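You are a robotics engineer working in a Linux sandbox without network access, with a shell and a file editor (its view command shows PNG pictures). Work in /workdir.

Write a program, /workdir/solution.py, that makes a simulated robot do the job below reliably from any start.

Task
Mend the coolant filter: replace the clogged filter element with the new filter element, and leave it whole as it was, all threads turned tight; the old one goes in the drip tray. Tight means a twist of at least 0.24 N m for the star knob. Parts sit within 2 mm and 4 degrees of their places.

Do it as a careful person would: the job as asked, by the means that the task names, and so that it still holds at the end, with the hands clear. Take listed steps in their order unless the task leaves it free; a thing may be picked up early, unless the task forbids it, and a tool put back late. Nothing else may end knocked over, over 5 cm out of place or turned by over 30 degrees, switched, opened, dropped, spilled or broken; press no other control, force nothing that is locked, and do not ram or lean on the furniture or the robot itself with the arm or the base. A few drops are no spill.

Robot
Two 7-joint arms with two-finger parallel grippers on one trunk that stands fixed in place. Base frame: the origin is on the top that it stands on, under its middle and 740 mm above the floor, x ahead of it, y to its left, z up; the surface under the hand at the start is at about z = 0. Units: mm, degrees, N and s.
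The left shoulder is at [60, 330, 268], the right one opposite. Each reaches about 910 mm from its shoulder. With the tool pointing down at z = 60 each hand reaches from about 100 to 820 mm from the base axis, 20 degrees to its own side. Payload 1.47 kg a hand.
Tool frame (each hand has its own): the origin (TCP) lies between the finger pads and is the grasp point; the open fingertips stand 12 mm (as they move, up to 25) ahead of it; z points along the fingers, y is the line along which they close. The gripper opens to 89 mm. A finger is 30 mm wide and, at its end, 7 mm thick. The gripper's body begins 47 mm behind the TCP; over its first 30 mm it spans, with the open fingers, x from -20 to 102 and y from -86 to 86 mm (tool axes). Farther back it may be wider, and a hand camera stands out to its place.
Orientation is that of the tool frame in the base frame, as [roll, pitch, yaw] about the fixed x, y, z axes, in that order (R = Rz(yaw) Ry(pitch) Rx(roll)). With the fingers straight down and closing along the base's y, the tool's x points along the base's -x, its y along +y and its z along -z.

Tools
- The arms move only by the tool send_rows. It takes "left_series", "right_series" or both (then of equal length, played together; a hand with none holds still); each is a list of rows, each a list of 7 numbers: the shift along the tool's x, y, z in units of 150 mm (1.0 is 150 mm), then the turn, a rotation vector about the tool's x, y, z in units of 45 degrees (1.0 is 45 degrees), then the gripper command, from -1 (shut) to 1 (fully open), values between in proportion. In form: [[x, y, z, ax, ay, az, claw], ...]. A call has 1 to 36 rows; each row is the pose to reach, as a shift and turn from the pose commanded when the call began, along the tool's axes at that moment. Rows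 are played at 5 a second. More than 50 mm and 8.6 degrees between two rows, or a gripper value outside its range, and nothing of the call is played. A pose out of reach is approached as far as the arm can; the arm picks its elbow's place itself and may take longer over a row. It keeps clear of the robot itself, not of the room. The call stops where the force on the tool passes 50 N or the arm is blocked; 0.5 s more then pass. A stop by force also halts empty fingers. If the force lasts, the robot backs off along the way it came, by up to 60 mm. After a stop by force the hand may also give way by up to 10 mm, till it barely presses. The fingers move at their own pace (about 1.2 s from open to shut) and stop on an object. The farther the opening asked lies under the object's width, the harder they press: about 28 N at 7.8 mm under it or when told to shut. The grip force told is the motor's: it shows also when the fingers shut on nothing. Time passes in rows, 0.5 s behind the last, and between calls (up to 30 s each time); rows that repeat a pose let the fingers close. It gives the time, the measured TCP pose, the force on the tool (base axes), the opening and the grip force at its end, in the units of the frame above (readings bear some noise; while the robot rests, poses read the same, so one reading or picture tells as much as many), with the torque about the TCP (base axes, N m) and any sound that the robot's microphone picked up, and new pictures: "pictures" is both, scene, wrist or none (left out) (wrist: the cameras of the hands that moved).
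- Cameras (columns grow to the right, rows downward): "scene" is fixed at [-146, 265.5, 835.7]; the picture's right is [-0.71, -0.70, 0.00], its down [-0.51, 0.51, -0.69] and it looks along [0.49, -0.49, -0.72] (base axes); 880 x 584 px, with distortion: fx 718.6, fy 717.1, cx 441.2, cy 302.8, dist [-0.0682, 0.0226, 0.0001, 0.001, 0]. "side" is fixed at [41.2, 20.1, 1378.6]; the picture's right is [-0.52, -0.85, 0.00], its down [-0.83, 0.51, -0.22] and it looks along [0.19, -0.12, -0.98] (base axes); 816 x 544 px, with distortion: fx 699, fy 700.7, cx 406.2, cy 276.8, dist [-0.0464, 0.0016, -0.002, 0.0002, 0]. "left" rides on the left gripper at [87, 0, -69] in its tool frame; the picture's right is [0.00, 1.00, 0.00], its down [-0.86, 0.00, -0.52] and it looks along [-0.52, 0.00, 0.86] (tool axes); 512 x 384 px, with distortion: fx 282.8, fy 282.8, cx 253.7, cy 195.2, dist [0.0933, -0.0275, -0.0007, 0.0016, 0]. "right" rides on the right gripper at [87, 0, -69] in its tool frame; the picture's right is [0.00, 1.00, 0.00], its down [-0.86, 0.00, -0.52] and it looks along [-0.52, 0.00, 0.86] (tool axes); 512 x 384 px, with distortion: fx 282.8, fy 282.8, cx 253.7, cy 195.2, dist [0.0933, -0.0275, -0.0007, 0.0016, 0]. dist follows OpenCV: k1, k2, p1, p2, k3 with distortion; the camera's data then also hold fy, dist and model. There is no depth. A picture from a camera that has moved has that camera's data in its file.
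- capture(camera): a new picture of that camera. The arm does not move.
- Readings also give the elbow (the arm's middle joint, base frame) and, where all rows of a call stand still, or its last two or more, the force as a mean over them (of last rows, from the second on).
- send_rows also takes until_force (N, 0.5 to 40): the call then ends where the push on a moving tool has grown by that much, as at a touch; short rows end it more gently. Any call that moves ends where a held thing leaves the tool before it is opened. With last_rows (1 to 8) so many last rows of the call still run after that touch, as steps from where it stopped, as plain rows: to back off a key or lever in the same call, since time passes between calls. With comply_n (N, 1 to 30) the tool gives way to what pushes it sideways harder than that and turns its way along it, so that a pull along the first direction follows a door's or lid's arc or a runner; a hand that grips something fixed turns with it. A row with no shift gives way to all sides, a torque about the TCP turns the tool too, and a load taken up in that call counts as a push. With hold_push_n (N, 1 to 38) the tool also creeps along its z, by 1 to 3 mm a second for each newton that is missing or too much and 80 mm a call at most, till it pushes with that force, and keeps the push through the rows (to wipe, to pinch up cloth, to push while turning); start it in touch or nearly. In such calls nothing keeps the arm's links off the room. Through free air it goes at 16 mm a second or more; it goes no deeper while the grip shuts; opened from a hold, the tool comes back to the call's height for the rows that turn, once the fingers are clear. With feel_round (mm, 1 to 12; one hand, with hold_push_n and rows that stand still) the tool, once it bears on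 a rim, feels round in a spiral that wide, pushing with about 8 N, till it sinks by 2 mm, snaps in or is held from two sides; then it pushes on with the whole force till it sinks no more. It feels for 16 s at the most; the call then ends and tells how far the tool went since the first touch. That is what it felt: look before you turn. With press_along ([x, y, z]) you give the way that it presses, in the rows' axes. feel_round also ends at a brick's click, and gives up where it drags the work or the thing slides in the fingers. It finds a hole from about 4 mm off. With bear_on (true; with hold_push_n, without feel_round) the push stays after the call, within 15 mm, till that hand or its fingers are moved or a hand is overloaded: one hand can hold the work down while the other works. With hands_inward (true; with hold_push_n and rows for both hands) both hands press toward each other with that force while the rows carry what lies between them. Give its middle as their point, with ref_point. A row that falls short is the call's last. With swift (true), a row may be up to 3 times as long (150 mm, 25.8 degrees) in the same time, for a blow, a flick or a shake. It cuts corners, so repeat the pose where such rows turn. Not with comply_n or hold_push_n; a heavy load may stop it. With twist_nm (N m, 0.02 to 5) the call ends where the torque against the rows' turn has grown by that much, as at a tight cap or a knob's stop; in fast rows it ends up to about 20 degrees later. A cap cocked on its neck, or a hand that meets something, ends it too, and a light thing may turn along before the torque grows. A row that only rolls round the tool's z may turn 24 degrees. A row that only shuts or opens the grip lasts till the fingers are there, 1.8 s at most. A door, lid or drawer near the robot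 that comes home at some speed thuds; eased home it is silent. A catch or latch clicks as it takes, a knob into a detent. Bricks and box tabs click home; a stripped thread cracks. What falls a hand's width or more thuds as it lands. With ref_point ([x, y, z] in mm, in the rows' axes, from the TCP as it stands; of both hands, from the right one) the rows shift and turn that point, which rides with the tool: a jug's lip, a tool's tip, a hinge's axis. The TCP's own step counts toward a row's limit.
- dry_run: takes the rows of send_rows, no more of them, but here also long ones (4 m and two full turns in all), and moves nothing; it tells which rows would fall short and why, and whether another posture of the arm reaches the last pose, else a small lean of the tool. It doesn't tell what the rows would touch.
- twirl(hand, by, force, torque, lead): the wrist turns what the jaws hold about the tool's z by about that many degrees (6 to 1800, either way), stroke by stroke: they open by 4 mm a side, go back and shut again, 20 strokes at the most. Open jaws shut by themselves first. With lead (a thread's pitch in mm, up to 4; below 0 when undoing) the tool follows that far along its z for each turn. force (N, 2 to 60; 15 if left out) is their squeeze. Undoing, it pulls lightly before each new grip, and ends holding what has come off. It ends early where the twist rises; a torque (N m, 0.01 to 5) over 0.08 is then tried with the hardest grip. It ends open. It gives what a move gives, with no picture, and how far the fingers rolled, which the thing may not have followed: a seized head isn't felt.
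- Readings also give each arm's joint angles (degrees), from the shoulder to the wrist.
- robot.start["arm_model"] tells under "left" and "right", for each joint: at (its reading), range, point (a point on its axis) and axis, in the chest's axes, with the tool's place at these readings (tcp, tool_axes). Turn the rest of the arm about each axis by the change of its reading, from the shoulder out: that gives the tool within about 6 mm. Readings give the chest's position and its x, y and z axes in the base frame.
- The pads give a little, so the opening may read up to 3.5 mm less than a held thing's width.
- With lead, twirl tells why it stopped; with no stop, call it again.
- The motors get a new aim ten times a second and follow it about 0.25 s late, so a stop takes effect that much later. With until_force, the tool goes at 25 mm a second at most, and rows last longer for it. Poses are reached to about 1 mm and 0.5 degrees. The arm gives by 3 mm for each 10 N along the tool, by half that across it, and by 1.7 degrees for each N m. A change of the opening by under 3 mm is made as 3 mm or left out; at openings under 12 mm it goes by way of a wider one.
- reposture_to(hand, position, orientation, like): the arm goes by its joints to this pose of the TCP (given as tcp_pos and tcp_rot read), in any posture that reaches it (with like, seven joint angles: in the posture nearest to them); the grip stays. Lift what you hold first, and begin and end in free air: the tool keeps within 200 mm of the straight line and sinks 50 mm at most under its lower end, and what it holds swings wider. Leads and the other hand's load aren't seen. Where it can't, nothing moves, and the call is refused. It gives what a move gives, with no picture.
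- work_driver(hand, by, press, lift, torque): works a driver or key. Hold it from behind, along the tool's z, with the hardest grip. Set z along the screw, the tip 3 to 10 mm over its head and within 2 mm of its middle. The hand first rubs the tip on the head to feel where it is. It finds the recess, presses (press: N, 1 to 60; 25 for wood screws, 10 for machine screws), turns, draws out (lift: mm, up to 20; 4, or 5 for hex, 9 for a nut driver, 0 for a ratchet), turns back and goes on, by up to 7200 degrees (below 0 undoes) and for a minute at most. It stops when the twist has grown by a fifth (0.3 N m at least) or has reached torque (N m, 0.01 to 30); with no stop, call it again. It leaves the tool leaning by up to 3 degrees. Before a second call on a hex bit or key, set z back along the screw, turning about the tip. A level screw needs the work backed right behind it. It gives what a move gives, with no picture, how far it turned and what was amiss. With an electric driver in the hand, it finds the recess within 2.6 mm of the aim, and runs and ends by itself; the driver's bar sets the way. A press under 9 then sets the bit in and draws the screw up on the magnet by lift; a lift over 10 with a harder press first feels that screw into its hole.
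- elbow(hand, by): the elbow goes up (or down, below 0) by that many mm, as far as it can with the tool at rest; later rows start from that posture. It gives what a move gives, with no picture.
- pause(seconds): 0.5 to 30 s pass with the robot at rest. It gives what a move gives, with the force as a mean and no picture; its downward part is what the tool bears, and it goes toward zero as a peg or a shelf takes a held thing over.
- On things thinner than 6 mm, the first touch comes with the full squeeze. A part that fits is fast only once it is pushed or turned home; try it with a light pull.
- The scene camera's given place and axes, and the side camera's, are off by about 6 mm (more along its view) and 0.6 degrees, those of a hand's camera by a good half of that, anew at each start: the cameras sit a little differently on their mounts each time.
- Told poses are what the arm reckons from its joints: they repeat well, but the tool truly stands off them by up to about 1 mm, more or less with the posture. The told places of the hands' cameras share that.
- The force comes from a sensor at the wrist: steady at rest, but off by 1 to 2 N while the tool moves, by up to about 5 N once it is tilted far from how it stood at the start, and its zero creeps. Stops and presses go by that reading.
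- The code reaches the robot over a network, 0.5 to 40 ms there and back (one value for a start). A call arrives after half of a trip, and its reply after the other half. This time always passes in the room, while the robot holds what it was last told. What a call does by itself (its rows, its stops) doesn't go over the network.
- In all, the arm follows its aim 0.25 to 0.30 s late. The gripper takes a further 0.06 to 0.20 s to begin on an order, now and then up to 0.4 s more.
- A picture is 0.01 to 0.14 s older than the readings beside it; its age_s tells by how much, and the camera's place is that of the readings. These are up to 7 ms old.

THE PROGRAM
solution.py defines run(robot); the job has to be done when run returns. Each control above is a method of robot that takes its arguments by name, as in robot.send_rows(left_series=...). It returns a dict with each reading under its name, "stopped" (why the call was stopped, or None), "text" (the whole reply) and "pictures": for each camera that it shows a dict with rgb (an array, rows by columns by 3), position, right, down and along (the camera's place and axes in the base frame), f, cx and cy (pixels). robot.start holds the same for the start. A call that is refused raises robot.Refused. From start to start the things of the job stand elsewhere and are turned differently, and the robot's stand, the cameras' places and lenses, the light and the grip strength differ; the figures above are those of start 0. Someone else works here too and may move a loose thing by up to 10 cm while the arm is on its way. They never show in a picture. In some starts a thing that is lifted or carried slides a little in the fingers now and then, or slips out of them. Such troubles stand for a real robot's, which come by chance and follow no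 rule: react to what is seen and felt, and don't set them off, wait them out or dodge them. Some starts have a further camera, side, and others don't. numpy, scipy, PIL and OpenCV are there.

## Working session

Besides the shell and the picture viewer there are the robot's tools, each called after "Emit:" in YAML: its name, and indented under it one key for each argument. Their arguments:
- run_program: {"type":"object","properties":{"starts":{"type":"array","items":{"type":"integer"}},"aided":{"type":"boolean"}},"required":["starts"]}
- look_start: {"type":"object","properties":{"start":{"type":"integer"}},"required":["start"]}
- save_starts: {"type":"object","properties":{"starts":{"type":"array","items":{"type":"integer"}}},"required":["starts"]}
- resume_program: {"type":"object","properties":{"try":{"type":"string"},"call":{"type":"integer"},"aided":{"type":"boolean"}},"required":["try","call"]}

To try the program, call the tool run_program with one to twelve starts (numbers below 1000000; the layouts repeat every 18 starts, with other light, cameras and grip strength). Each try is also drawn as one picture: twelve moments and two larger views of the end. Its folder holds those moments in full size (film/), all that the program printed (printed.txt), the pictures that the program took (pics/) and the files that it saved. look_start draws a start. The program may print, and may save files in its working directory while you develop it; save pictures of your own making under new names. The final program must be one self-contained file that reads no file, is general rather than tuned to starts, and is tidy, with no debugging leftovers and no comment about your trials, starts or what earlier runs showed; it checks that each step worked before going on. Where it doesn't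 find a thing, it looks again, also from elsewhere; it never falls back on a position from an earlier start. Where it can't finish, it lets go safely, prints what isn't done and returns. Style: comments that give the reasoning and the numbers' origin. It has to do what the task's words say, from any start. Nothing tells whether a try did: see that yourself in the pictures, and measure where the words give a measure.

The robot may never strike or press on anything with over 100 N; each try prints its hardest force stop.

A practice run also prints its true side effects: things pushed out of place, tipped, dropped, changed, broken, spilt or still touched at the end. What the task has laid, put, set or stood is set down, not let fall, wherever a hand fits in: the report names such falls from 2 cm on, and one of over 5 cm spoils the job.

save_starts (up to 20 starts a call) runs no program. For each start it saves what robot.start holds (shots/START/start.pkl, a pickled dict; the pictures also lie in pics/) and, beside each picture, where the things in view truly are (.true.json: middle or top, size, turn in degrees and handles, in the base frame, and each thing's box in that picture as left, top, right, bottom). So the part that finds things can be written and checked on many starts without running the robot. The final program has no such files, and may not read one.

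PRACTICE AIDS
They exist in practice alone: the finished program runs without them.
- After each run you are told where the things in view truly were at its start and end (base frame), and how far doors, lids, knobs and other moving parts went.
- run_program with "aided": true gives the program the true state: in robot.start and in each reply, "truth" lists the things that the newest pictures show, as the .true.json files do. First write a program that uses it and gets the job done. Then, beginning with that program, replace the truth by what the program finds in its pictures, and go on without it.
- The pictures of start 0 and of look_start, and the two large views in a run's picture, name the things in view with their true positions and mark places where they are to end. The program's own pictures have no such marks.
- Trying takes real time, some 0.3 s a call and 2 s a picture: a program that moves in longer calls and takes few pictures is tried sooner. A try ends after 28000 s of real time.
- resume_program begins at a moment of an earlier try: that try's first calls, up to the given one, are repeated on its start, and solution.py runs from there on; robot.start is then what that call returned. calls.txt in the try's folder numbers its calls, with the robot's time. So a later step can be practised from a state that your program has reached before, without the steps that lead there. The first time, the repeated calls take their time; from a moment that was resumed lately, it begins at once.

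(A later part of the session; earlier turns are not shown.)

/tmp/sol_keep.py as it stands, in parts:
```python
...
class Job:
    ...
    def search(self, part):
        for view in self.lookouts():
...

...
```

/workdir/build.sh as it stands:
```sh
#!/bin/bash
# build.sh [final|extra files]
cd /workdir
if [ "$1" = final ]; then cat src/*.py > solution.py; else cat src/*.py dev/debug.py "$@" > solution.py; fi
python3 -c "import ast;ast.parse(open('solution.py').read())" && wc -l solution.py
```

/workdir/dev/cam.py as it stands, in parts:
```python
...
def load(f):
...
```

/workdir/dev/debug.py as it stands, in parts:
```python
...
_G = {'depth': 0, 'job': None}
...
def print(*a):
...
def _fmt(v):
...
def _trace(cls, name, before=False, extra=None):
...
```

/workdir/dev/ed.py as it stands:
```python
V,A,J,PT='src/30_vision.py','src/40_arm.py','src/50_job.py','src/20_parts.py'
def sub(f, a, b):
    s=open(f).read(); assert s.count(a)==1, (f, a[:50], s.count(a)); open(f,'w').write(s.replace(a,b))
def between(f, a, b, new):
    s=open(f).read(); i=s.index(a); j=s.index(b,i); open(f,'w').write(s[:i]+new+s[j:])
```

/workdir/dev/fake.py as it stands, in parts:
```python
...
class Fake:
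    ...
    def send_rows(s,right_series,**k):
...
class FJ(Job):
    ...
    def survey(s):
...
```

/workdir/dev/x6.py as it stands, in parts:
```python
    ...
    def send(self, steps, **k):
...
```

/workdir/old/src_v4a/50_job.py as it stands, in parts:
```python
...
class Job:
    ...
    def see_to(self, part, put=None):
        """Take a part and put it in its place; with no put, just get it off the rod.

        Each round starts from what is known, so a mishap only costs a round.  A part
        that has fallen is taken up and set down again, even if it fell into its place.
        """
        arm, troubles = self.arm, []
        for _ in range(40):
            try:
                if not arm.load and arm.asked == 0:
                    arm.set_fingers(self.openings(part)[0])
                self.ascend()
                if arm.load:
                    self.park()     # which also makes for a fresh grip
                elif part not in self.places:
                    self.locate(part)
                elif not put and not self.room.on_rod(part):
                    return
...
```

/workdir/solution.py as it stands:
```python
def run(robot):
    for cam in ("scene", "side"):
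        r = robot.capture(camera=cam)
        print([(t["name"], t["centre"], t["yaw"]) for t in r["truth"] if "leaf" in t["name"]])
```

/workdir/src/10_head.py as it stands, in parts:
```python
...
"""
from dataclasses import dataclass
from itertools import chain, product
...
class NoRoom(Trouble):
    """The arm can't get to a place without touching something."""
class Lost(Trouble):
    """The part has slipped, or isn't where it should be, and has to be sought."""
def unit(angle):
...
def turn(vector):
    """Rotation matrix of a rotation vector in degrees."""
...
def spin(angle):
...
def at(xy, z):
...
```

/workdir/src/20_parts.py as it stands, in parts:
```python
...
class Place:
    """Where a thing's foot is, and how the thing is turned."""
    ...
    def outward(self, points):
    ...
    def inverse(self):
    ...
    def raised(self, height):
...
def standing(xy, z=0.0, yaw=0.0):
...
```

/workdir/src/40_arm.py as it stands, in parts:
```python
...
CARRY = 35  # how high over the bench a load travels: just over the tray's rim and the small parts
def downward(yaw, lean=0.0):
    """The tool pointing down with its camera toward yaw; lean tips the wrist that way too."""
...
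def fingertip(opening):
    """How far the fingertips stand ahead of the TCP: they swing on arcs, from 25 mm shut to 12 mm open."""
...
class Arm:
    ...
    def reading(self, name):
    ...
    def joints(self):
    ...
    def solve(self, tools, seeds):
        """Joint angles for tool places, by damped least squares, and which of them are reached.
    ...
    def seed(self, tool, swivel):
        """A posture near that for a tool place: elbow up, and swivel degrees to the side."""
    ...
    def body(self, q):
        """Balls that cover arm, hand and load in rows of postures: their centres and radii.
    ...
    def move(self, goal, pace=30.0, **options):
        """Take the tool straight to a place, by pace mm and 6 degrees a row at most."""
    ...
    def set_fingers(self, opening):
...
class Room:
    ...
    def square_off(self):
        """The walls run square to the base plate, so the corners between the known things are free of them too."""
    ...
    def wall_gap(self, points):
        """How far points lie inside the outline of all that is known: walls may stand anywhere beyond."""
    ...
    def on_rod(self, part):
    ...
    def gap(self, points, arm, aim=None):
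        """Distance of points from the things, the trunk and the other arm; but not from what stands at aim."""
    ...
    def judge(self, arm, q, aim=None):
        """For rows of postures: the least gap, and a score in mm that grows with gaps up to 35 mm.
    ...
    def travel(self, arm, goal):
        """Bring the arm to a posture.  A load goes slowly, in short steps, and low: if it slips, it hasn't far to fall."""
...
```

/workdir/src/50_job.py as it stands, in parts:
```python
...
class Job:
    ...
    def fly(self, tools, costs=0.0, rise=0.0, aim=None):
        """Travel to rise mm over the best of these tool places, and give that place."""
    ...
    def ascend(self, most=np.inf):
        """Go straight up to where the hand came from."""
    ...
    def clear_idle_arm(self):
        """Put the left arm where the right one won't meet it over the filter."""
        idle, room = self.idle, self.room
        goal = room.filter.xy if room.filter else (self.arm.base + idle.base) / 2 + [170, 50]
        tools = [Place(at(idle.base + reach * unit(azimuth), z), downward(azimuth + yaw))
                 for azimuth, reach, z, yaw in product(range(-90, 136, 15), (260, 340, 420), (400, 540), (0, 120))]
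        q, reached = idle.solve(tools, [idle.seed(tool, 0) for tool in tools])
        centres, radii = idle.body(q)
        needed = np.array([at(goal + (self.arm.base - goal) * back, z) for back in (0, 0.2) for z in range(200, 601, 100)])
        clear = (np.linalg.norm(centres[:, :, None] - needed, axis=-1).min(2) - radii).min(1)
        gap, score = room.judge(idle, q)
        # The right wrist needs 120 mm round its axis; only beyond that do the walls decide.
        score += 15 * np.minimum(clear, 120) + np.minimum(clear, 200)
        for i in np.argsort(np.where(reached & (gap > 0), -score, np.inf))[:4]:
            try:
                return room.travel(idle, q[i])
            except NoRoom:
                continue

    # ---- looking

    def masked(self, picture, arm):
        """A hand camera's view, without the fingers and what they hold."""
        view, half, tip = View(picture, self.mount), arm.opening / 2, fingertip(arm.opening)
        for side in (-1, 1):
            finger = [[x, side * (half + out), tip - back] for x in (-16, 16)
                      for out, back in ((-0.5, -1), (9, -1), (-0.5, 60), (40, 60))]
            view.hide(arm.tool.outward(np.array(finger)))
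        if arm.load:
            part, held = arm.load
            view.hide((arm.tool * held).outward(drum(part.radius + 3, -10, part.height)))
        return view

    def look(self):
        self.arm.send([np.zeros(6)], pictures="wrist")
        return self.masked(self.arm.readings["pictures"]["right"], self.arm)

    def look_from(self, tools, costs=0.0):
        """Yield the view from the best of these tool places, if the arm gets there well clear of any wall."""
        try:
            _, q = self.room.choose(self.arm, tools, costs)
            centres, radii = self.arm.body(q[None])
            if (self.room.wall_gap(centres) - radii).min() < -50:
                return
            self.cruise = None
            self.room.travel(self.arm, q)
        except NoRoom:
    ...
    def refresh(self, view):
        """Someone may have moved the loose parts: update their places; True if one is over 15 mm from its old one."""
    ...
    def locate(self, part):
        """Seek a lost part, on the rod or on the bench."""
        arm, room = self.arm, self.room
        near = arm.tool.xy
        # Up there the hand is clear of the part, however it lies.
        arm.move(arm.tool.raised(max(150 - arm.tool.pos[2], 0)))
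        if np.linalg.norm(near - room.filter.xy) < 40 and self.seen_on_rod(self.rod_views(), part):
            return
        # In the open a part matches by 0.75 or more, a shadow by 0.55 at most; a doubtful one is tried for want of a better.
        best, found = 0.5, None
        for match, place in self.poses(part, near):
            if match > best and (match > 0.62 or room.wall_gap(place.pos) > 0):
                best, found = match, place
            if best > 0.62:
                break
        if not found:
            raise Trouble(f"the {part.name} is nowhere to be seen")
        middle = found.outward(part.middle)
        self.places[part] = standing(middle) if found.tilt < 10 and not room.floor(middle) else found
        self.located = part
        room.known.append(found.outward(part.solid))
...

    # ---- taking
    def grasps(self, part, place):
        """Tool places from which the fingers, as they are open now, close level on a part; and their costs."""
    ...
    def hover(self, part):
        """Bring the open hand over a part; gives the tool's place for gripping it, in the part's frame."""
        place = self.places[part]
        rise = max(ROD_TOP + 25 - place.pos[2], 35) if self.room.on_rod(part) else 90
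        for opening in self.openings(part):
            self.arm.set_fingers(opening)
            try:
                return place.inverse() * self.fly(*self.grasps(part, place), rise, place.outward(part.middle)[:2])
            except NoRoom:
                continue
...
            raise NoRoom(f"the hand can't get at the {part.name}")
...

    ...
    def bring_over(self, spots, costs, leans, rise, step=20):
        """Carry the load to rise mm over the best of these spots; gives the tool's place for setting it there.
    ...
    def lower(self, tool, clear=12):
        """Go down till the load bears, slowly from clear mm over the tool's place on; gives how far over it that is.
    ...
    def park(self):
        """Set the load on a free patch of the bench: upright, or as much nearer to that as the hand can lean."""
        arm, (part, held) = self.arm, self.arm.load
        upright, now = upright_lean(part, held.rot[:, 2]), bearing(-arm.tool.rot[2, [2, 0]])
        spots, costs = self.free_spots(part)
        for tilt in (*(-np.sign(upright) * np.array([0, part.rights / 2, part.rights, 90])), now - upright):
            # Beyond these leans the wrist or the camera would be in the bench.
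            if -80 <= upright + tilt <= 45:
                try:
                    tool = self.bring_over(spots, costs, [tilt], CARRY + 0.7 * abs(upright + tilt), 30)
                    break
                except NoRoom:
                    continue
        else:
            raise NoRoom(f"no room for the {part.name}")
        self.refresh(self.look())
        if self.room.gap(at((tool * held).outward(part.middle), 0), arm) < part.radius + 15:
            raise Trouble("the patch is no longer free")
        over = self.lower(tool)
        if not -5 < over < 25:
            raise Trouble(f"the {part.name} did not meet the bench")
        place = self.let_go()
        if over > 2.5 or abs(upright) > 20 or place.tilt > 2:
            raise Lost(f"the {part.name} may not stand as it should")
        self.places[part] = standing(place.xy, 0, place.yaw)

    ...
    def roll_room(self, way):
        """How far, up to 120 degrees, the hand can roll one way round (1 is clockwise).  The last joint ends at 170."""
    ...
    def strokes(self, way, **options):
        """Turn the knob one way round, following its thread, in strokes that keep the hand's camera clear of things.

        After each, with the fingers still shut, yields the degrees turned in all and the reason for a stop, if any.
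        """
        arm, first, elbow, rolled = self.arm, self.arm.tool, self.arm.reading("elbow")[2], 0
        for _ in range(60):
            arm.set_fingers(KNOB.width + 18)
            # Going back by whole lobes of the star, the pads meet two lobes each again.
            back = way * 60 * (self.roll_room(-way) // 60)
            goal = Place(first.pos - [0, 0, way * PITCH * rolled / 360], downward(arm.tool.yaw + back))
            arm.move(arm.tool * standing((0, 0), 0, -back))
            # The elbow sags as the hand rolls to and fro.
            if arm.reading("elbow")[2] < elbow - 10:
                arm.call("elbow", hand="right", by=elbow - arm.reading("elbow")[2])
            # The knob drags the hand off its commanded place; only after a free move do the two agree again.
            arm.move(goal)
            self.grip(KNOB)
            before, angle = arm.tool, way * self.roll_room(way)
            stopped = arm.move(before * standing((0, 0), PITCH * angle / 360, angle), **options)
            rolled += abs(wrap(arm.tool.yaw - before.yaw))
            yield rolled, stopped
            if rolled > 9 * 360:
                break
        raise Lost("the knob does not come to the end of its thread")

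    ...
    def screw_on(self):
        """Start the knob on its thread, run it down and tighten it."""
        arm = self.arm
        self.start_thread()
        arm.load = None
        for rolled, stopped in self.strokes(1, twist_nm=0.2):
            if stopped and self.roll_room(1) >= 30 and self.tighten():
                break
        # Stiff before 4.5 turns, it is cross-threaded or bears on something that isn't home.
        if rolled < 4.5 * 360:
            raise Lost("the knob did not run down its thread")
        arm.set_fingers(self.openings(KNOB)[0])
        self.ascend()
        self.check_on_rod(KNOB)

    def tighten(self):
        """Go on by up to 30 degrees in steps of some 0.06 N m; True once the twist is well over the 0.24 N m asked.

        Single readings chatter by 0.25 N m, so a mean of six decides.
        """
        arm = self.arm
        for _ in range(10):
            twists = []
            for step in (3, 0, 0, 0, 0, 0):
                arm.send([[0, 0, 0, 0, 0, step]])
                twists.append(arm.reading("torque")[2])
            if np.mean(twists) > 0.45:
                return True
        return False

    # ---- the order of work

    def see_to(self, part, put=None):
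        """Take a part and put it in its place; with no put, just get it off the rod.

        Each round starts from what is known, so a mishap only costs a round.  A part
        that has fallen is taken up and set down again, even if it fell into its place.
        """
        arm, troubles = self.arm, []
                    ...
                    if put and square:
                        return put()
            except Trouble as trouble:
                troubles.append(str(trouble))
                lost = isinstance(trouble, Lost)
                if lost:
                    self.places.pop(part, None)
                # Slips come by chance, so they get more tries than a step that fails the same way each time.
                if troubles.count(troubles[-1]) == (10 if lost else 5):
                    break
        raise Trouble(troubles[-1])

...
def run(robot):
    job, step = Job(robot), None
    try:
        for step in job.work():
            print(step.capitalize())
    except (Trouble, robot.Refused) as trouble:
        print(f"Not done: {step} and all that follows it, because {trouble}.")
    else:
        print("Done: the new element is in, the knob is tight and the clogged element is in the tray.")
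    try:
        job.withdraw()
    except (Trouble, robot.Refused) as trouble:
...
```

```bash
cd /workdir && cat > /tmp/e2.py <<'EOF'
exec(open('dev/ed.py').read())
sub(J, '''        room.known.append(found.outward(part.solid))
''', '''        room.known.append(found.outward(part.solid))
        self.refresh(self.look())   # in falling it may have knocked others aside
''')
sub(J, '''            except NoRoom:
                continue
        raise NoRoom(f"the hand can't get at the {part.name}")
''', '''            except NoRoom:
                continue
        if self.room.on_rod(part):
            raise NoRoom(f"the hand can't get at the {part.name}")
        self.drag(part)
        raise Lost(f"the fingers can't get round the {part.name}")

    def drag(self, part):
        """Draw a part out of a corner, with the fingertips pressed lightly on its top."""
        arm, room, place = self.arm, self.room, self.places[part]
        middle = place.outward(part.middle)
        top = at(middle, place.outward(part.solid)[:, 2].max())
        arm.set_fingers(0)
        leans, yaws = np.array(list(product(range(-40, 41, 20), range(0, 360, 30)))).T
        tools = [Place(top - fingertip(arm.opening) * rot[:, 2], rot) for rot in map(downward, yaws, leans)]
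        tool = self.fly(tools, np.abs(leans) / 2, 50, middle[:2])
        # The way to take is that which leaves the part most room, and the arm some.
        shifts = np.array([[at(far * unit(way), 0) for far in (20, 40, 60)] for way in range(0, 360, 15)])
        q, reached = arm.solve([Place(tool.pos + s, tool.rot) for s in shifts.reshape(-1, 3)], [arm.joints] * 72)
        free = (reached & (room.judge(arm, q, middle[:2])[0] > 0)).reshape(-1, 3).all(1)
        if not free.any():
            raise NoRoom(f"the hand can't get at the {part.name}")
        points = at(middle, 0) + shifts
        gaps = np.minimum(room.gap(points, arm, middle[:2]), room.wall_gap(points) + 30).sum(1)
        self.lower(tool)
        # 1.5 mm deeper, the arm's give makes that some 5 N.
        arm.move(arm.tool.raised(-1.5))
        arm.move(Place(arm.tool.pos + shifts[np.where(free, gaps, -np.inf).argmax(), -1], tool.rot), pace=4, until_force=15)
        self.ascend()
''')
sub(J, "(8 if lost else 4)", "(10 if lost else 5)")
sub(J, "        for _ in range(40):\n            try:\n                if not arm.load", "        for _ in range(60):\n            try:\n                if not arm.load")
EOF
python3 /tmp/e2.py; grep -E "^(survey|calibrate)|let_go" runs/030_start126/log.txt | cut -c1-200; tail -22 runs/030_start126/calls.txt | tr '\n' ';';  grep -E "^(survey|calibrate)|let_go" runs/030_start127/log.txt | cut -c1-200; tail -22 runs/030_start127/calls.txt | tr '\n' ';'
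```

```text
survey = None P(180.5 -13.8 0.0 y0 t0.0)P(486.3 -351.0 0.0 y-4 t0.0)P(228.7 -175.1 0.0 y0 t0.0)P(495.0 -15.0 0.0 y10 t0.0)
calibrate = None P(181.9 -10.9 0.0 y-0 t0.0)[-2.34, 1.09, 5.03, 0.34, 0.17, 0.11]P(181.7 -11.0 121.0 y60 t0.0)
 let_go = P(310.1 -59.9 0.2 y20 t0.1) 
 let_go = P(330.0 -240.1 -0.1 y-40 t0.1) 
 let_go = P(260.4 109.8 -0.1 y20 t0.1) 
 let_go = P(487.1 -351.4 7.6 y-40 t0.4) 
 let_go = P(280.3 0.1 0.2 y80 t0.4) 
 let_go = P(180.0 -10.1 35.9 y80 t0.2) 
 let_go = P(180.0 -10.6 91.8 y-20 t0.4) 
364 669.7 s reposture_to;365 670.9 s reposture_to;366 672.0 s reposture_to;367 672.8 s send_rows;368 675.1 s reposture_to;369 676.6 s reposture_to;370 678.2 s reposture_to;371 680.3 s reposture_to;372 681.1 s send_rows;373 683.4 s send_rows;374 684.6 s send_rows;375 685.8 s send_rows;376 687.1 s send_rows;377 688.4 s send_rows;378 689.6 s send_rows;379 690.9 s send_rows;380 692.1 s send_rows;381 693.6 s send_rows;382 694.9 s send_rows;383 696.1 s send_rows;384 697.4 s send_rows;385 698.7 s send_rows;survey = None P(228.9 154.2 0.0 y0 t0.0)P(458.9 -243.7 0.0 y2 t0.0)P(157.4 155.5 0.0 y0 t0.0)P(470.0 220.0 0.0 y8 t0.0)
calibrate = None P(229.0 141.5 0.0 y0 t0.0)[-0.68, 2.07, -5.03, -0.0, -0.1, 0.06]P(229.0 141.2 121.0 y0 t0.0)
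 let_go = P(270.3 -49.9 -0.6 y60 t0.1) 
 let_go = P(179.8 -9.7 0.0 y-20 t0.3) 
 let_go = P(330.4 100.6 0.9 y100 t0.3) 
 let_go = P(460.1 -243.7 4.3 y40 t0.3) 
 let_go = P(229.1 140.8 36.1 y-100 t1.4) 
375 717.9 s reposture_to;376 719.2 s reposture_to;377 720.0 s send_rows;378 722.5 s reposture_to;379 723.3 s send_rows;380 725.7 s reposture_to;381 726.5 s send_rows;382 729.0 s reposture_to;383 729.8 s send_rows;384 733.4 s send_rows;385 734.7 s send_rows;386 735.9 s send_rows;387 737.1 s send_rows;388 738.5 s send_rows;389 739.7 s send_rows;390 741.1 s send_rows;391 742.5 s send_rows;392 743.7 s send_rows;393 745.1 s send_rows;394 746.2 s send_rows;395 747.4 s send_rows;396 749.2 s send_rows;
```

```bash
cd /workdir && cat > dev/x7.py <<'EOF'

_trace(Job, 'drag', True)
def run(robot):
    job = Job(robot); _G['job'] = job; room = job.room; P = job.places
    t = robot.start['time_s']
    if t < 700:
        job.mount = np.array([-2.34, 1.09, 5.03, 0.34, 0.17, 0.11]); room.filter = standing((181.9, -10.9)); room.tray = standing((481, -351), 0, -4); room.leaflet = standing((495, -15), 0, 10)
        P.update({NEW: standing(room.filter.xy, 36), PLATE: standing(room.filter.xy, 92), COLLAR: standing((310, -60)), OLD: standing((487, -351), 4), KNOB: Place(np.array([269.4, -145, 22]), turn([180, 0, 0])),
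                  HOUSING: Place(np.array([109.3, 7.4, 29.]), spin(-131) @ turn([0, 90, 0]))})
        part = HOUSING
    else:
        job.mount = np.array([-0.68, 2.07, -5.03, -0.0, -0.1, 0.06]); room.filter = standing((229, 141.5)); room.tray = standing((459, -244), 0, 2); room.leaflet = standing((470, 220), 0, 8)
        P.update({NEW: standing(room.filter.xy, 36), PLATE: standing((289.4, -35.9)), COLLAR: standing((340, -70)), OLD: standing((460, -244), 4), KNOB: standing((271, -50)), HOUSING: standing((180, -10))})
        part = PLATE
    room.known += [room.leaflet.outward(LEAFLET), room.tray.outward(TRAY)]; room.square_off()
    try:
        if part is PLATE:
            job.refresh(job.look()); print('knob', _fmt(P[KNOB]))
            job.drag(PLATE); del P[PLATE]
        job.see_to(part, job.thread)
    except Exception: print(traceback.format_exc()[-800:])
EOF
./build.sh dev/x7.py
```

```text
1684 solution.py
```

Emit:
resume_program:
  try: "030_start126"
  call: 372
  aided: true

```text
start 126: the program ran to its end; ended at 718 s after 24 calls; force stops 0; side effects: none; picture: runs/035_start126/film.png
truly, at the start (base frame, mm): new filter element middle [221.0, -162.0, 28.0], turned 152.0 degrees; filter housing middle [180.0, -10.0, 71.0], turned -90.0 degrees; sealing collar middle [180.0, -10.0, 116.0], turned -90.0 degrees; star knob middle [180.0, -10.0, 132.0], turned -90.0 degrees; tray top [481.0, -351.0, 4.0], turned -94.0 degrees; leaflet middle [499.0, -16.0, 133.0], turned -80.0 degrees; drip tray middle [481.0, -351.0, 15.0], turned -94.0 degrees
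truly, at the end (base frame, mm): new filter element middle [180.0, -10.0, 64.0], turned -136.0 degrees; pressure plate middle [180.0, -10.0, 99.0], turned -90.0 degrees; filter housing middle [90.0, -73.0, 29.0], turned -47.0 degrees; sealing collar middle [310.0, -59.0, 5.0], turned -69.0 degrees; star knob middle [268.0, -144.0, 11.0], turned 124.0 degrees; clogged filter element middle [487.0, -350.0, 32.0], turned -130.0 degrees; tray top [481.0, -351.0, 4.0], turned -94.0 degrees
Traceback (most recent call last):
  File "solution.py", line 1683, in run
    job.see_to(part, job.thread)
    ~~~~~~~~~~^^^^^^^^^^^^^^^^^^
  File "solution.py", line 1511, in see_to
    raise Troubl
```

Emit:
resume_program:
  try: "030_start127"
  call: 383
  aided: true

```text
start 127: the program ran to its end; ended at 811 s after 48 calls; force stops 0; side effects: none; picture: runs/036_start127/film.png
truly, at the start (base frame, mm): new filter element middle [152.0, 147.0, 28.0], turned 66.0 degrees; filter housing middle [230.0, 140.0, 71.0], turned -90.0 degrees; sealing collar middle [230.0, 140.0, 116.0], turned -90.0 degrees; star knob middle [230.0, 140.0, 132.0], turned -90.0 degrees; tray top [457.0, -250.0, 4.0], turned -90.0 degrees; leaflet middle [475.0, 221.0, 133.0], turned -81.0 degrees; drip tray middle [457.0, -250.0, 15.0], turned -90.0 degrees
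truly, at the end (base frame, mm): new filter element middle [230.0, 140.0, 64.0], turned -34.0 degrees; pressure plate middle [230.0, 140.0, 99.0], turned 16.0 degrees; filter housing middle [180.0, -11.0, 41.0], turned -110.0 degrees; sealing collar middle [340.0, -70.0, 5.0], turned -98.0 degrees; star knob middle [260.0, -16.0, 11.0], turned -153.0 degrees; clogged filter element middle [460.0, -245.0, 32.0], turned -105.0 degrees; tray top [457.0, -249.0, 4.0], turned -90.0 degrees; leaflet middle [475.0, 221.0, 133.0], turned -81.0 degrees
```

```bash
cd /workdir && for d in $(ls -d runs/* | tail -2); do echo "== $d"; grep -v "carry t" $d/log.txt | cut -c1-190 | head -50; done
```

```text
== runs/035_start126
> pick HOUSING call 0
  > drag HOUSING call 3
  ! drag NoRoom the hand has no room
 ! reach_for NoRoom the hand has no room
! pick NoRoom the hand has no room
> pick HOUSING call 5
  > drag HOUSING call 8
  ! drag NoRoom the hand has no room
 ! reach_for NoRoom the hand has no room
! pick NoRoom the hand has no room
> pick HOUSING call 10
  > drag HOUSING call 13
  ! drag NoRoom the hand has no room
 ! reach_for NoRoom the hand has no room
! pick NoRoom the hand has no room
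> pick HOUSING call 15
  > drag HOUSING call 18
  ! drag NoRoom the hand has no room
 ! reach_for NoRoom the hand has no room
! pick NoRoom the hand has no room
> pick HOUSING call 20
  > drag HOUSING call 23
  ! drag NoRoom the hand has no room
 ! reach_for NoRoom the hand has no room
! pick NoRoom the hand has no room
Traceback (most recent call last):
  File "solution.py", line 1683, in run
    job.see_to(part, job.thread)
    ~~~~~~~~~~^^^^^^^^^^^^^^^^^^
  File "solution.py", line 1511, in see_to
    raise Trouble(troubles[-1])
<run_path>.Trouble: the hand has no room

== runs/036_start127
      SEEN new filter element [230.0, 140.0, 64.0] tilt 0 None
      SEEN pressure plate [291.0, -37.0, 7.0] tilt 0 None
      SEEN filter housing [180.0, -11.0, 41.0] tilt 0 None
      SEEN sealing collar [340.0, -70.0, 5.0] tilt 0 None
      SEEN star knob [260.0, -16.0, 11.0] tilt 0 None
      SEEN clogged filter element [460.0, -245.0, 32.0] tilt 0 None
      SEEN drip tray [457.0, -249.0, 15.0] tilt 0 None
knob P(260.4 -13.9 0.0 y-1 t0.0)
> drag PLATE call 1
  #5 send_rows t741 P(291.3 -35.1 38.8 y60 t0.2) op 0.0 F [-0.8  0.5  0.5] stopped in row 11 TOUCH  
 lower P(291.5 -35.2 38.6 y60 t0.0) = 0.23 
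> locate PLATE call 10
      MOVED pressure plate [275.0, -94.0, 7.0] tilt 0 [291. -37.   7.]
   find_pose 1 4 views [275.7 -94.4] (0.88 P(275.1 -92.1 -0.4 y12 t0.0)) 
locate PLATE = None P(275.6 -92.3 0.0 y0 t0.0) mid [275.6 -92.3   7. ] az 0 TRUE pressure [275, -94, 7]/-5/0
> pick PLATE call 26
   lastlook PLATE match 0.93 shift [-0.3 -1.1]
 reach_for PLATE = None P(274.4 -93.8 0.0 y-0 t0.0) q[ 20  -3  29 160   3  22 -14] lean -0
> thread call 35
 bring_over ([229.  141.5  92. ]) (0) (0) 61 = P(229.3 141.2 122.6 y80 t0.2)  q[ 71   8  -1 114   0  57 -10]
  #42 send_rows t800 P(229.8 140.8 157.8 y80 t0.0) op 18.0 F [-0.6  0.   0.1] stopped in row 10 TOUCH  
  #43 send_rows t801 P(229.7 140.8 157.4 y80 t0.1) op 18.0 F [-0.5  0.5 -0.4] stopped in row 4 TOUCH  
 lower P(229.3 141.2 122.6 y80 t0.2) 46 = 34.84 
 #44 send_rows t806 P(229.3 139.8 122.4 y80 t0.4) op 18.0 F [-0.2  0.3  0.6] stopped in row 2 (right hand): it sank and bears again, or is held from two sides ['the right tool went since the
  #45 send_rows t807 P(229.3 139.9 122.4 y80 t0.4) op 18.0 F [-0.3  0.4  0.4] stopped in row 3 TOUCH  
 lower P(229.3 139.8 122.6 y80 t0.2) 36 = -0.16 
 let_go = P(229.0 140.3 92.0 y20 t0.3) 
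      MOVED pressure plate [230.0, 140.0, 99.0] tilt 0 [275. -94.   7.]
 seen_on_rod () PLATE = True P(229.0 141.5 92.0 y0 t0.0)
```

```bash
cd /workdir && cat > /tmp/t126.py <<'EOF'
exec(open('dev/fake.py').read().split("if __name__")[0])
rb=Fake(0); j=FJ(rb); rb.job=j; j.nudge=np.zeros(2); j.survey(); arm=j.arm; room=j.room; room.square_off()
for p in (KNOB,COLLAR,HOUSING,OLD,NEW): j.places.pop(p)
print(room.filter.xy, j.idle.joints.round())
arm.readings['right_opening']=0
for top in ([82.5,-23.7,58],[90,-73,58],[95,0,42],[70,50,42]):
  top=np.array(top,float); res=[]
  for lean,yaw,side in product(range(-40,41,20),range(0,360,30),(0,)):
    rot=downward(yaw,lean); t=Place(top-fingertip(0)*rot[:,2],rot)
    for sw in (0,-25,25,-50,50):
        q,ok=arm.solve([t],[arm.seed(t,sw)])
        if ok[0]:
            c,r=arm.body(q); g=room.gap(c,arm,top[:2])[0]-r; g[:2]=99
            res.append((round(g.min()),int(g.argmin()),lean,yaw,sw))
  print(top,len(res),sorted(res)[::-1][:6])
print(TRUNK[:4])
EOF
python3 /tmp/t126.py; ls runs/030_start126/pics | tail -8
```

```text
[180. -10.] [ 30.   5.   0.  56.   0. 119.  -0.]
[ 82.5 -23.7  58. ] 269 [(4, 28, 40, 300, 50), (4, 28, 40, 300, 25), (4, 28, 40, 300, 0), (4, 28, 40, 300, -25), (4, 28, 40, 300, -50), (4, 24, -40, 120, 50)]
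[ 90. -73.  58.] 225 [(40, 28, 20, 300, 50), (32, 31, 0, 300, 50), (32, 31, 0, 300, 25), (32, 31, 0, 300, 0), (32, 31, 0, 300, -25), (32, 31, 0, 300, -50)]
[95.  0. 42.] 271 [(5, 18, 40, 60, 50), (5, 18, 40, 60, 25), (5, 18, 40, 60, 0), (5, 18, 40, 60, -25), (5, 18, 40, 60, -50), (5, 17, -40, 240, 50)]
[70. 50. 42.] 269 [(24, 30, -40, 240, 50), (24, 30, -40, 240, 25), (24, 30, -40, 240, 0), (24, 22, 40, 60, 50), (24, 22, 40, 60, 25), (24, 22, 40, 60, 0)]
[[  0.   0.  30.  55.]
 [ 45.   0.  95.  38.]
 [  0.   0. 100.  42.]
 [-16.   0. 160.  42.]]
410_right.json
410_right.png
412_right.json
412_right.png
416_right.json
416_right.png
421_right.json
421_right.png
```

```bash
cd /workdir && python3 - <<'EOF'
import glob
from PIL import Image
fs=sorted(glob.glob('/workdir/runs/030_start126/pics/*_right.png'))[-4:]
ims=[Image.open(f) for f in fs]
W=Image.new('RGB',(1024,768))
for i,m in enumerate(ims): W.paste(m,((i%2)*512,(i//2)*384))
W.save('/tmp/m.png')
EOF
```

```text
(no output)
```

View /tmp/m.png

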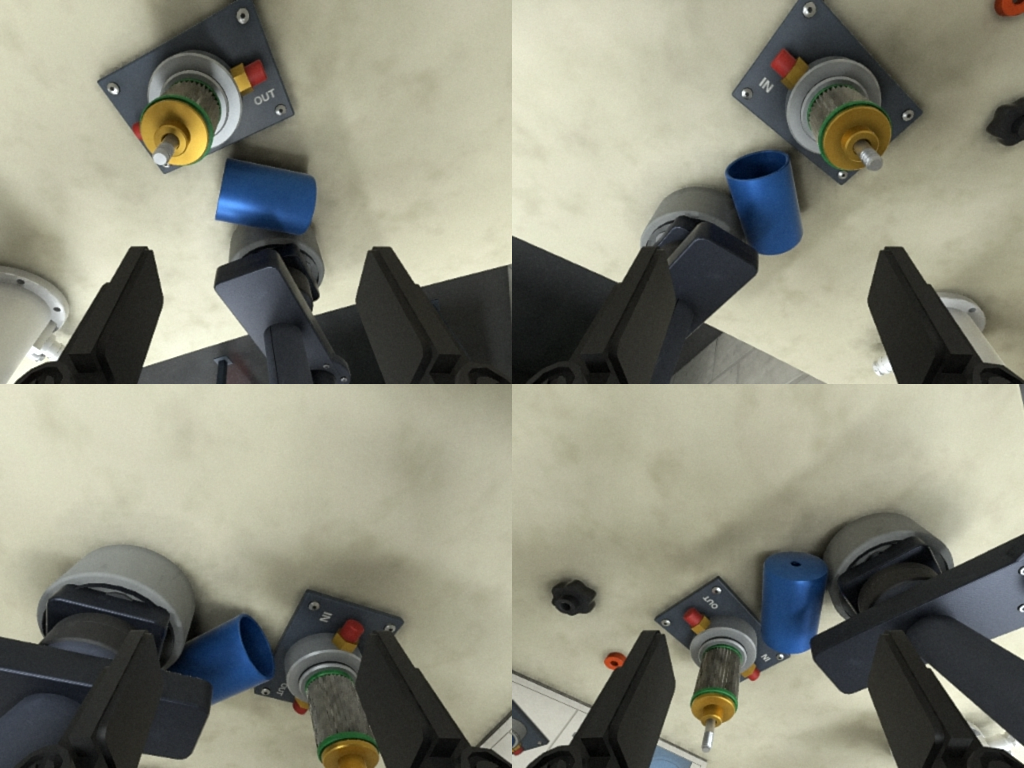

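```bash
cd /workdir && cat > /tmp/e3.py <<'EOF'
exec(open('dev/ed.py').read())
between(J, "        top = at(middle, place.outward(part.solid)[:, 2].max())", "        # The way to take is that", '''        arm.set_fingers(0)
        tools, costs = [], []
        for along, lean, yaw in product((-0.3, 0, 0.3), range(-40, 41, 20), range(0, 360, 30)):
            top = at(middle + along * part.height * place.rot[:, 2], place.outward(part.solid)[:, 2].max())
            tools.append(Place(top, downward(yaw, lean)) * standing((0, 0), -fingertip(arm.opening)))
            costs.append(abs(lean) / 2 + 30 * abs(along))
        tool = self.fly(tools, np.array(costs), 20, middle[:2])
''')
sub(J, '''        if not free.any():
            raise NoRoom(f"the hand can't get at the {part.name}")
''', '''        if not free.any():
            raise NoRoom("the hand has no room")
''')
sub(J, '''        if self.room.on_rod(part):
            raise NoRoom(f"the hand can't get at the {part.name}")
        self.drag(part)
        raise Lost(f"the fingers can't get round the {part.name}")
''', '''        if not self.room.on_rod(part):
            with suppress(NoRoom):
                self.drag(part)
        raise Lost(f"the hand can't get at the {part.name}")
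''')
sub(J, '''            try:
                return place.inverse() * self.fly(*self.grasps(part, place), rise, place.outward(part.middle)[:2])
            except NoRoom:
                continue
''', '''            with suppress(NoRoom):
                return place.inverse() * self.fly(*self.grasps(part, place), rise, place.outward(part.middle)[:2])
''')
sub(J, '''            try:
                return room.travel(idle, q[i])
            except NoRoom:
                continue
''', '''            with suppress(NoRoom):
                return room.travel(idle, q[i])
''')
sub(J, '''                try:
                    tool = self.bring_over(spots, costs, [tilt], CARRY + 0.7 * abs(upright + tilt), 30)
                    break
                except NoRoom:
                    continue
''', '''                with suppress(NoRoom):
                    tool = self.bring_over(spots, costs, [tilt], CARRY + 0.7 * abs(upright + tilt), 30)
                    break
''')
sub('src/10_head.py', "from dataclasses import", "from contextlib import suppress\nfrom dataclasses import")
EOF
python3 /tmp/e3.py; ./build.sh dev/x7.py
```

```text
1681 solution.py
```

Emit:
resume_program:
  try: "030_start126"
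  call: 372
  aided: true

```text
start 126: the program ran to its end; ended at 1016 s after 192 calls; force stops 0; side effects: none; picture: runs/037_start126/film.png
truly, at the start (base frame, mm): new filter element middle [221.0, -162.0, 28.0], turned 152.0 degrees; filter housing middle [180.0, -10.0, 71.0], turned -90.0 degrees; sealing collar middle [180.0, -10.0, 116.0], turned -90.0 degrees; star knob middle [180.0, -10.0, 132.0], turned -90.0 degrees; tray top [481.0, -351.0, 4.0], turned -94.0 degrees; leaflet middle [499.0, -16.0, 133.0], turned -80.0 degrees; drip tray middle [481.0, -351.0, 15.0], turned -94.0 degrees
truly, at the end (base frame, mm): new filter element middle [180.0, -10.0, 64.0], turned -136.0 degrees; pressure plate middle [180.0, -10.0, 99.0], turned -90.0 degrees; filter housing middle [180.0, -10.0, 71.0], turned 150.0 degrees; sealing collar middle [310.0, -59.0, 5.0], turned -69.0 degrees; star knob middle [268.0, -144.0, 11.0], turned 124.0 degrees; leaflet middle [499.0, -16.0, 133.0], turned -80.0 degrees
```

```bash
cd /workdir && for d in $(ls -d runs/* | tail -1); do echo "== $d"; grep -v "carry t\|SEEN" $d/log.txt | cut -c1-190 | head -60; done
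```

```text
== runs/037_start126
> pick HOUSING call 0
  > drag HOUSING call 3
   lower P(106.4 8.7 76.8 y60 t40.0) = -5.52 
 ! reach_for Lost the hand can't get at the filter housing
! pick Lost the hand can't get at the filter housing
> locate HOUSING call 13
   find_pose 1 4 views [ 94.6 -73.6] (0.91 P(122.1 -44.8 27.9 y42 t90.0)) holes 0.15 0.01
locate HOUSING = None P(122.1 -44.8 27.9 y42 t90.0) mid [ 91.8 -72.5  27.9] az -138 TRUE housing[90, -73, 29]/-47/90
> pick HOUSING call 35
   REFUSED reposture_to it found no way there; nothing moved
  > drag HOUSING call 43
    #47 send_rows t764 P(99.8 -71.9 84.8 y0 t19.8) op 0.0 F [0.  0.  0.8] stopped in row 8 TOUCH  
    #48 send_rows t765 P(100.1 -71.9 84.7 y0 t19.8) op 0.0 F [-0.2 -0.2  1.3] stopped in row 4 TOUCH  
   lower P(100.2 -72.5 80.0 y0 t20.0) = 4.75 
 ! reach_for Lost the hand can't get at the filter housing
! pick Lost the hand can't get at the filter housing
> locate HOUSING call 52
      MOVED filter housing [82.0, -78.0, 29.0] tilt 90 [ 90. -73.  29.]
   find_pose 2 4 views [ 91.7 -74.4] (0.90 P(113.4 -50.3 27.8 y42 t90.0)) holes 0.15 0.08
locate HOUSING = None P(113.4 -50.3 27.8 y42 t90.0) mid [ 83.1 -78.   27.8] az -138 TRUE housing[82, -78, 29]/-47/90
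> pick HOUSING call 82
   REFUSED reposture_to it found no way there; nothing moved
  > drag HOUSING call 91
    #95 send_rows t845 P(91.1 -77.6 84.8 y0 t19.8) op 0.0 F [ 0.  -0.3  0.8] stopped in row 8 TOUCH  
    #96 send_rows t846 P(91.2 -77.5 84.7 y0 t19.8) op 0.0 F [ 0.  -0.2  0.9] stopped in row 3 TOUCH  
   lower P(91.5 -78.0 79.9 y0 t20.0) = 4.80 
 ! reach_for Lost the hand can't get at the filter housing
! pick Lost the hand can't get at the filter housing
> locate HOUSING call 100
      MOVED filter housing [71.0, -87.0, 29.0] tilt 90 [ 82. -78.  29.]
   find_pose 3 4 views [ 70.9 -89.6] (0.91 P(104.6 -58.2 28.5 y43 t89.9)) holes 0.85 0.15
locate HOUSING = None P(104.6 -58.2 28.5 y43 t89.9) mid [ 74.4 -86.   28.6] az -137 TRUE housing[71, -87, 29]/-47/90
> pick HOUSING call 128
 reach_for HOUSING = None P(104.6 -58.2 28.5 y43 t89.9) q[151 -60 -73 177 -92  68 -66] lean 20
> park call 137
 bring_over .. .. (0.00) 83.96 30 = P(265.8 100.1 44.8 y120 t69.9)  q[  38   15    2  136   88   68 -149]
  #151 send_rows t938 P(266.1 100.2 42.2 y120 t70.0) op 57.8 F [ 0.8  1.6 -0.1] stopped in row 13 TOUCH  
 lower P(265.8 100.1 44.8 y120 t69.9) = -2.62 
 let_go = P(260.5 110.2 -2.6 y-61 t0.2) 
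! park Lost the filter housing may not stand as it should
> locate HOUSING call 153
   find_pose 4 4 views [267.3 110.6] (0.91 P(262.6 108.3 -1.0 y16 t0.0)) holes 0.72 0.15
locate HOUSING = None P(262.5 109.1 0.0 y0 t0.0) mid [262.5 109.1  41. ] az 0 TRUE housing[260, 110, 41]/170/0
> pick HOUSING call 170
   lastlook HOUSING match 0.92 shift [-0.7 -0.3]
 reach_for HOUSING = None P(261.8 108.8 0.0 y0 t0.0) q[ 65  15   0 125   0  40   5] lean 0
> thread call 179
 bring_over ([181.9 -10.9  30. ]) (0) (0) 123 = P(182.1 -10.4 107.9 y40 t0.0)  q[  7 -43  51 138  33  75  -1]
  #186 send_rows t1004 P(182.1 -10.4 127.8 y40 t0.2) op 58.1 F [ 0.5  0.1 -1.7] stopped in row 26 TOUCH  
  #187 send_rows t1006 P(181.7 -9.9 126.7 y40 t0.2) op 58.1 F [-2.   0.8  0.2] stopped in row 4 TOUCH  
 lower P(182.1 -10.4 107.9 y40 t0.0) 108 = 18.85 
 #188 send_rows t1010 P(180.4 -9.6 107.8 y40 t0.3) op 58.1 F [0.7 0.4 0.1] stopped in row 2 (right hand): it sank and bears again, or is held from two sides ['the right tool went since the f
  #189 send_rows t1011 P(180.4 -9.5 107.8 y40 t0.3) op 58.1 F [0.6 0.5 0.1] stopped in row 3 TOUCH  
 lower P(180.4 -9.6 107.9 y40 t0.0) 98 = -0.05 
 let_go = P(179.9 -10.3 30.0 y-20 t0.3) 
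      MOVED filter housing [180.0, -10.0, 71.0] tilt 0 [260. 110.  41.]
 seen_on_rod () HOUSING = True P(181.9 -10.9 30.0 y0 t0.0)
```

```bash
cd /workdir && grep -il "crack" runs/*/log.txt runs/*/printed.txt; grep -h "twists" runs/030_*/log.txt | cut -c1-120; grep -ho "\['[^]]*\]" runs/030_*/log.txt | sed 's/[0-9.-]\+/N/g' | cut -c1-90 | sort | uniq -c | sort -rn | head; for s in 6 1017 123 124 125 128 129 130 131 133; do grep "stroke" runs/030_start$s/log.txt | python3 -c "
import sys,re,numpy as np
L=sys.stdin.readlines(); F=[np.linalg.norm([float(x) for x in re.search(r'F \[([^]]*)\]',l).group(1).split()]) for l in L]
print($s,len(L),'maxF %.0f'%max(F),'last',L[-1].split()[3])"; done
```

```text
   twists [0.13, 0.17, 0.22, 0.27, 0.29, 0.5] [0.65, 0.6, 0.5, 0.44, 0.42, 0.37] op 34.7
   twists [0.15, 0.06, 0.32, 0.18, 0.36, 0.4, 0.43, 0.45, 0.55] [0.85, 0.72, 0.42, 0.57, 0.24, 0.51] op 34.7
   twists [0.17, 0.25, 0.26, 0.32, 0.37, 0.39, 0.42, 0.46] [0.79, 0.62, 0.51, 0.31, 0.3, 0.21] op 34.6
   twists [0.12, 0.07, 0.19, 0.3, 0.26, 0.38, 0.33, 0.51] [0.63, 0.71, 0.36, 0.49, 0.6, 0.29] op 34.7
   twists [0.13, 0.17, 0.22, 0.21, 0.28, 0.33, 0.39, 0.41, 0.49] [0.77, 0.61, 0.47, 0.37, 0.36, 0.38] op 34.7
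   twists [0.06, 0.1, 0.32, 0.12, 0.31, 0.37, 0.41, 0.42, 0.48] [0.85, 0.6, 0.43, 0.29, 0.29, 0.39] op 34.9
   twists [0.17, 0.18, 0.27, 0.31, 0.4, 0.43, 0.45, 0.42, 0.54] [0.89, 0.49, 0.31, 0.53, 0.55, 0.45] op 34.7
   twists [0.16, 0.23, 0.23, 0.3, 0.34, 0.4, 0.41, 0.43, 0.45] [0.78, 0.38, 0.48, 0.53, 0.4, 0.15] op 34.8
   twists [0.15, 0.19, 0.2, 0.26, 0.3, 0.34, 0.33, 0.37, 0.48] [0.92, 0.53, 0.24, 0.47, 0.49, 0.22] op 34.8
   twists [0.1, 0.15, 0.19, 0.24, 0.24, 0.52] [0.68, 0.53, 0.52, 0.47, 0.46, 0.47] op 34.8
     37 ['the right tool went since the first touch: [N, N, N]
      4 ['heard: thud']
6 33 maxF 13 last 1914
1017 33 maxF 16 last 1912
123 33 maxF 6 last 1909
124 33 maxF 11 last 1913
125 33 maxF 11 last 1911
128 33 maxF 13 last 1912
129 33 maxF 9 last 1913
130 33 maxF 9 last 1914
131 33 maxF 6 last 1913
133 33 maxF 9 last 1913
```

```bash
cd /workdir && tail -9 runs/030_start133/calls.txt; tail -8 runs/030_start133/log.txt | cut -c1-200; cat > solution.py <<'EOF'
import numpy as np
def run(robot):
    print(robot.start["right_opening"], robot.start["right_tcp_rot"])
    for i in range(16):
        t = []; snd = ''
        for step in (3, 0, 0, 0, 0, 0):
            r = robot.send_rows(right_series=[[0, 0, 0, 0, 0, step / 45, -1]])
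            t.append(r["right_torque"][2]); snd += ' '.join(l for l in r["text"].split("\n") if "heard" in l)
        print(round(np.mean(t), 2), t, r["right_opening"], r["right_tcp_rot"][2], snd)
EOF
```

```text
800 1459.6 s send_rows
801 1460.4 s send_rows
802 1461.2 s send_rows
803 1461.9 s send_rows
804 1462.7 s send_rows
805 1464.7 s send_rows
806 1466.1 s send_rows
807 1466.8 s send_rows
808 1468.1 s send_rows
 #748 send_rows t1420 P(230.8 140.0 152.1 y7 t0.1) op 34.3 F [ 1.1 -1.   0.7] stopped in row 20 (right hand): the torque grew by the amount asked  
   stroke 748 t1420 1913 P(230.8 140.0 152.1 y7 t0.1) op 34.3 F [ 1.1 -1.   0.7] Tz -0.22 [ 66  11   5 117  -1  53  64] stopped in row 20 (right hand): the torque grew by the amoun
 > tighten call 748
   twists [0.15, 0.19, 0.2, 0.26, 0.3, 0.34, 0.33, 0.37, 0.48] [0.92, 0.53, 0.24, 0.47, 0.49, 0.22] op 34.8
      MOVED star knob [230.0, 140.0, 132.0] tilt 0 [252. -53.  11.]
 seen_on_rod () KNOB = True P(232.2 138.7 121.0 y0 t0.0)
Done: the new element is in, the knob is tight and the clogged element is in the tray.
cpu 78
```

```bash
cd /workdir && tail -6 runs/028_start121/calls.txt
```

```text
449 837.2 s send_rows
450 838.0 s send_rows
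451 839.5 s send_rows
452 840.7 s send_rows
453 841.4 s send_rows
454 842.6 s send_rows
```

Emit:
resume_program:
  try: "028_start121"
  call: 450

```text
start 121: the program ran to its end; ended at 910 s after 96 calls; force stops 0; side effects: cf knob is still touched; picture: runs/038_start121/film.png
truly, at the start (base frame, mm): new filter element middle [222.0, 52.0, 28.0], turned 164.0 degrees; filter housing middle [130.0, 140.0, 71.0], turned -90.0 degrees; sealing collar middle [130.0, 140.0, 116.0], turned -90.0 degrees; star knob middle [130.0, 140.0, 132.0], turned -90.0 degrees; tray top [170.0, -114.0, 4.0], turned 116.0 degrees; leaflet middle [502.0, 93.0, 133.0], turned -88.0 degrees
truly, at the end (base frame, mm): new filter element middle [130.0, 140.0, 64.0], turned -175.0 degrees; filter housing middle [130.0, 140.0, 71.0], turned -91.0 degrees; sealing collar middle [130.0, 140.0, 117.0], turned -90.0 degrees; star knob middle [130.0, 140.0, 132.0], turned -42.0 degrees; clogged filter element middle [174.0, -120.0, 32.0], turned -150.0 degrees; tray top [170.0, -114.0, 4.0], turned 116.0 degrees; drip tray middle [170.0, -114.0, 15.0], turned 116.0 degrees; leaflet middle [502.0, 93.0, 133.0], turned -88.0 degrees
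34.6 [179.7, 0.0, -56.7]
0.38 [0.56, 0.76, 0.63, 0.21, 0.1, 0.03] 34.6 -59.3 
0.49 [0.97, 0.32, 0.15, 0.45, 0.52, 0.54] 34.6 -62.4 
0.54 [0.78, 0.63, 0.48, 0.5, 0.46, 0.36] 35.3 -65.4 
0.52 [1.04, 0.55, 0.58, 0.26, 0.53, 0.16] 35.3 -68.2 
0.6 [0.91, 0.69, 0.61, 0.74, 0.4, 0.25] 35.6 -71.3 
0.51 [0.91, 0.52, 0.62, 0.18, 0.28, 0.52] 36.3 -74.4 
0.49 [0.87, 0.62, 0.41, 0.19, 0.24, 0.58] 37.0 -77.3 
0.46 [0.78, 0.62, 0.29, 0.09, 0.45, 0.5] 37.6 -80.3 
0.46 [0.75, 0.48, 0.33, 0.21, 0.52, 0.5] 38.0 -83.5 
0.33 [0.75, 0.29, 0.48, 0.12, 0.35, 0.01] 38.3 -86.5 
0.49 [0.7, 0.49, 0.2, 0.54, 0.52, 0.47] 39.3 -89.7 
0.3 [0.64, 0.46, 0.11, 0.25, 0.34, 0.0] 39.3 -92.6 
0.32 [0.59, 0.47, 0.14, 0.04, 0.28, 0.41] 39.6 -95.9 
0.2 [0.46, 0.24, 0.08, 0.14, 0.37, -0.08] 39.6 -98.6 
0.29 [0.47, 0.47, 0.18, 0.46, 0.15, 0.02] 39.9 -101.6 
0.25 [0.4, 0.36, 0.25, 0.15, 0.22, 0.11] 39.6 -104.7
```

```bash
cd /workdir && cat > /tmp/e4.py <<'EOF'
exec(open('dev/ed.py').read())
between(J, "    def tighten(self):", "    # ---- the order of work", '''    def tighten(self):
        """Go on by up to 36 degrees in steps of some 0.04 N m; True once the twist is well over the 0.24 N m asked.

        Single readings chatter by 0.25 N m, so a mean of twelve decides.  Near 0.5 N m, and with
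        a weak grip sooner, the lobes prise the jaws open; once they do, a smaller margin has to serve.
        """
        arm, opening, twists = self.arm, self.arm.opening, []
        for _ in range(12):
            for step in (3, 0, 0, 0, 0, 0):
                arm.send([[0, 0, 0, 0, 0, step]])
                twists.append(arm.reading("torque")[2])
            if np.mean(twists[-12:]) > (0.3 if arm.opening > opening + 1 else 0.42):
                return True
        return False

''')
sub(J, "self.roll_room(1) >= 30 and", "self.roll_room(1) >= 40 and")
sub(J, '''        goal = room.filter.xy if room.filter else''', '''        # While the filter is still to be found, it is the bench between the arms that has to be clear.
        goal = room.filter.xy if room.filter else''')
sub(J, '''    except (Trouble, robot.Refused) as trouble:
        print(f"Not done:''', '''    except Exception as trouble:    # whatever it is, the hand has to end empty and clear
        print(f"Not done:''')
EOF
python3 /tmp/e4.py; ./build.sh final; python3 -m pyflakes solution.py 2>&1 | head; awk 'length>130' solution.py | wc -l; grep -n -i "trial\|start [0-9]\|layout\|debug\|earlier run" solution.py; cp -r src old/src_v4b; cp solution.py old/final_v4b.py
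```

```text
1556 solution.py
python3.13: No module named pyflakes
0
```

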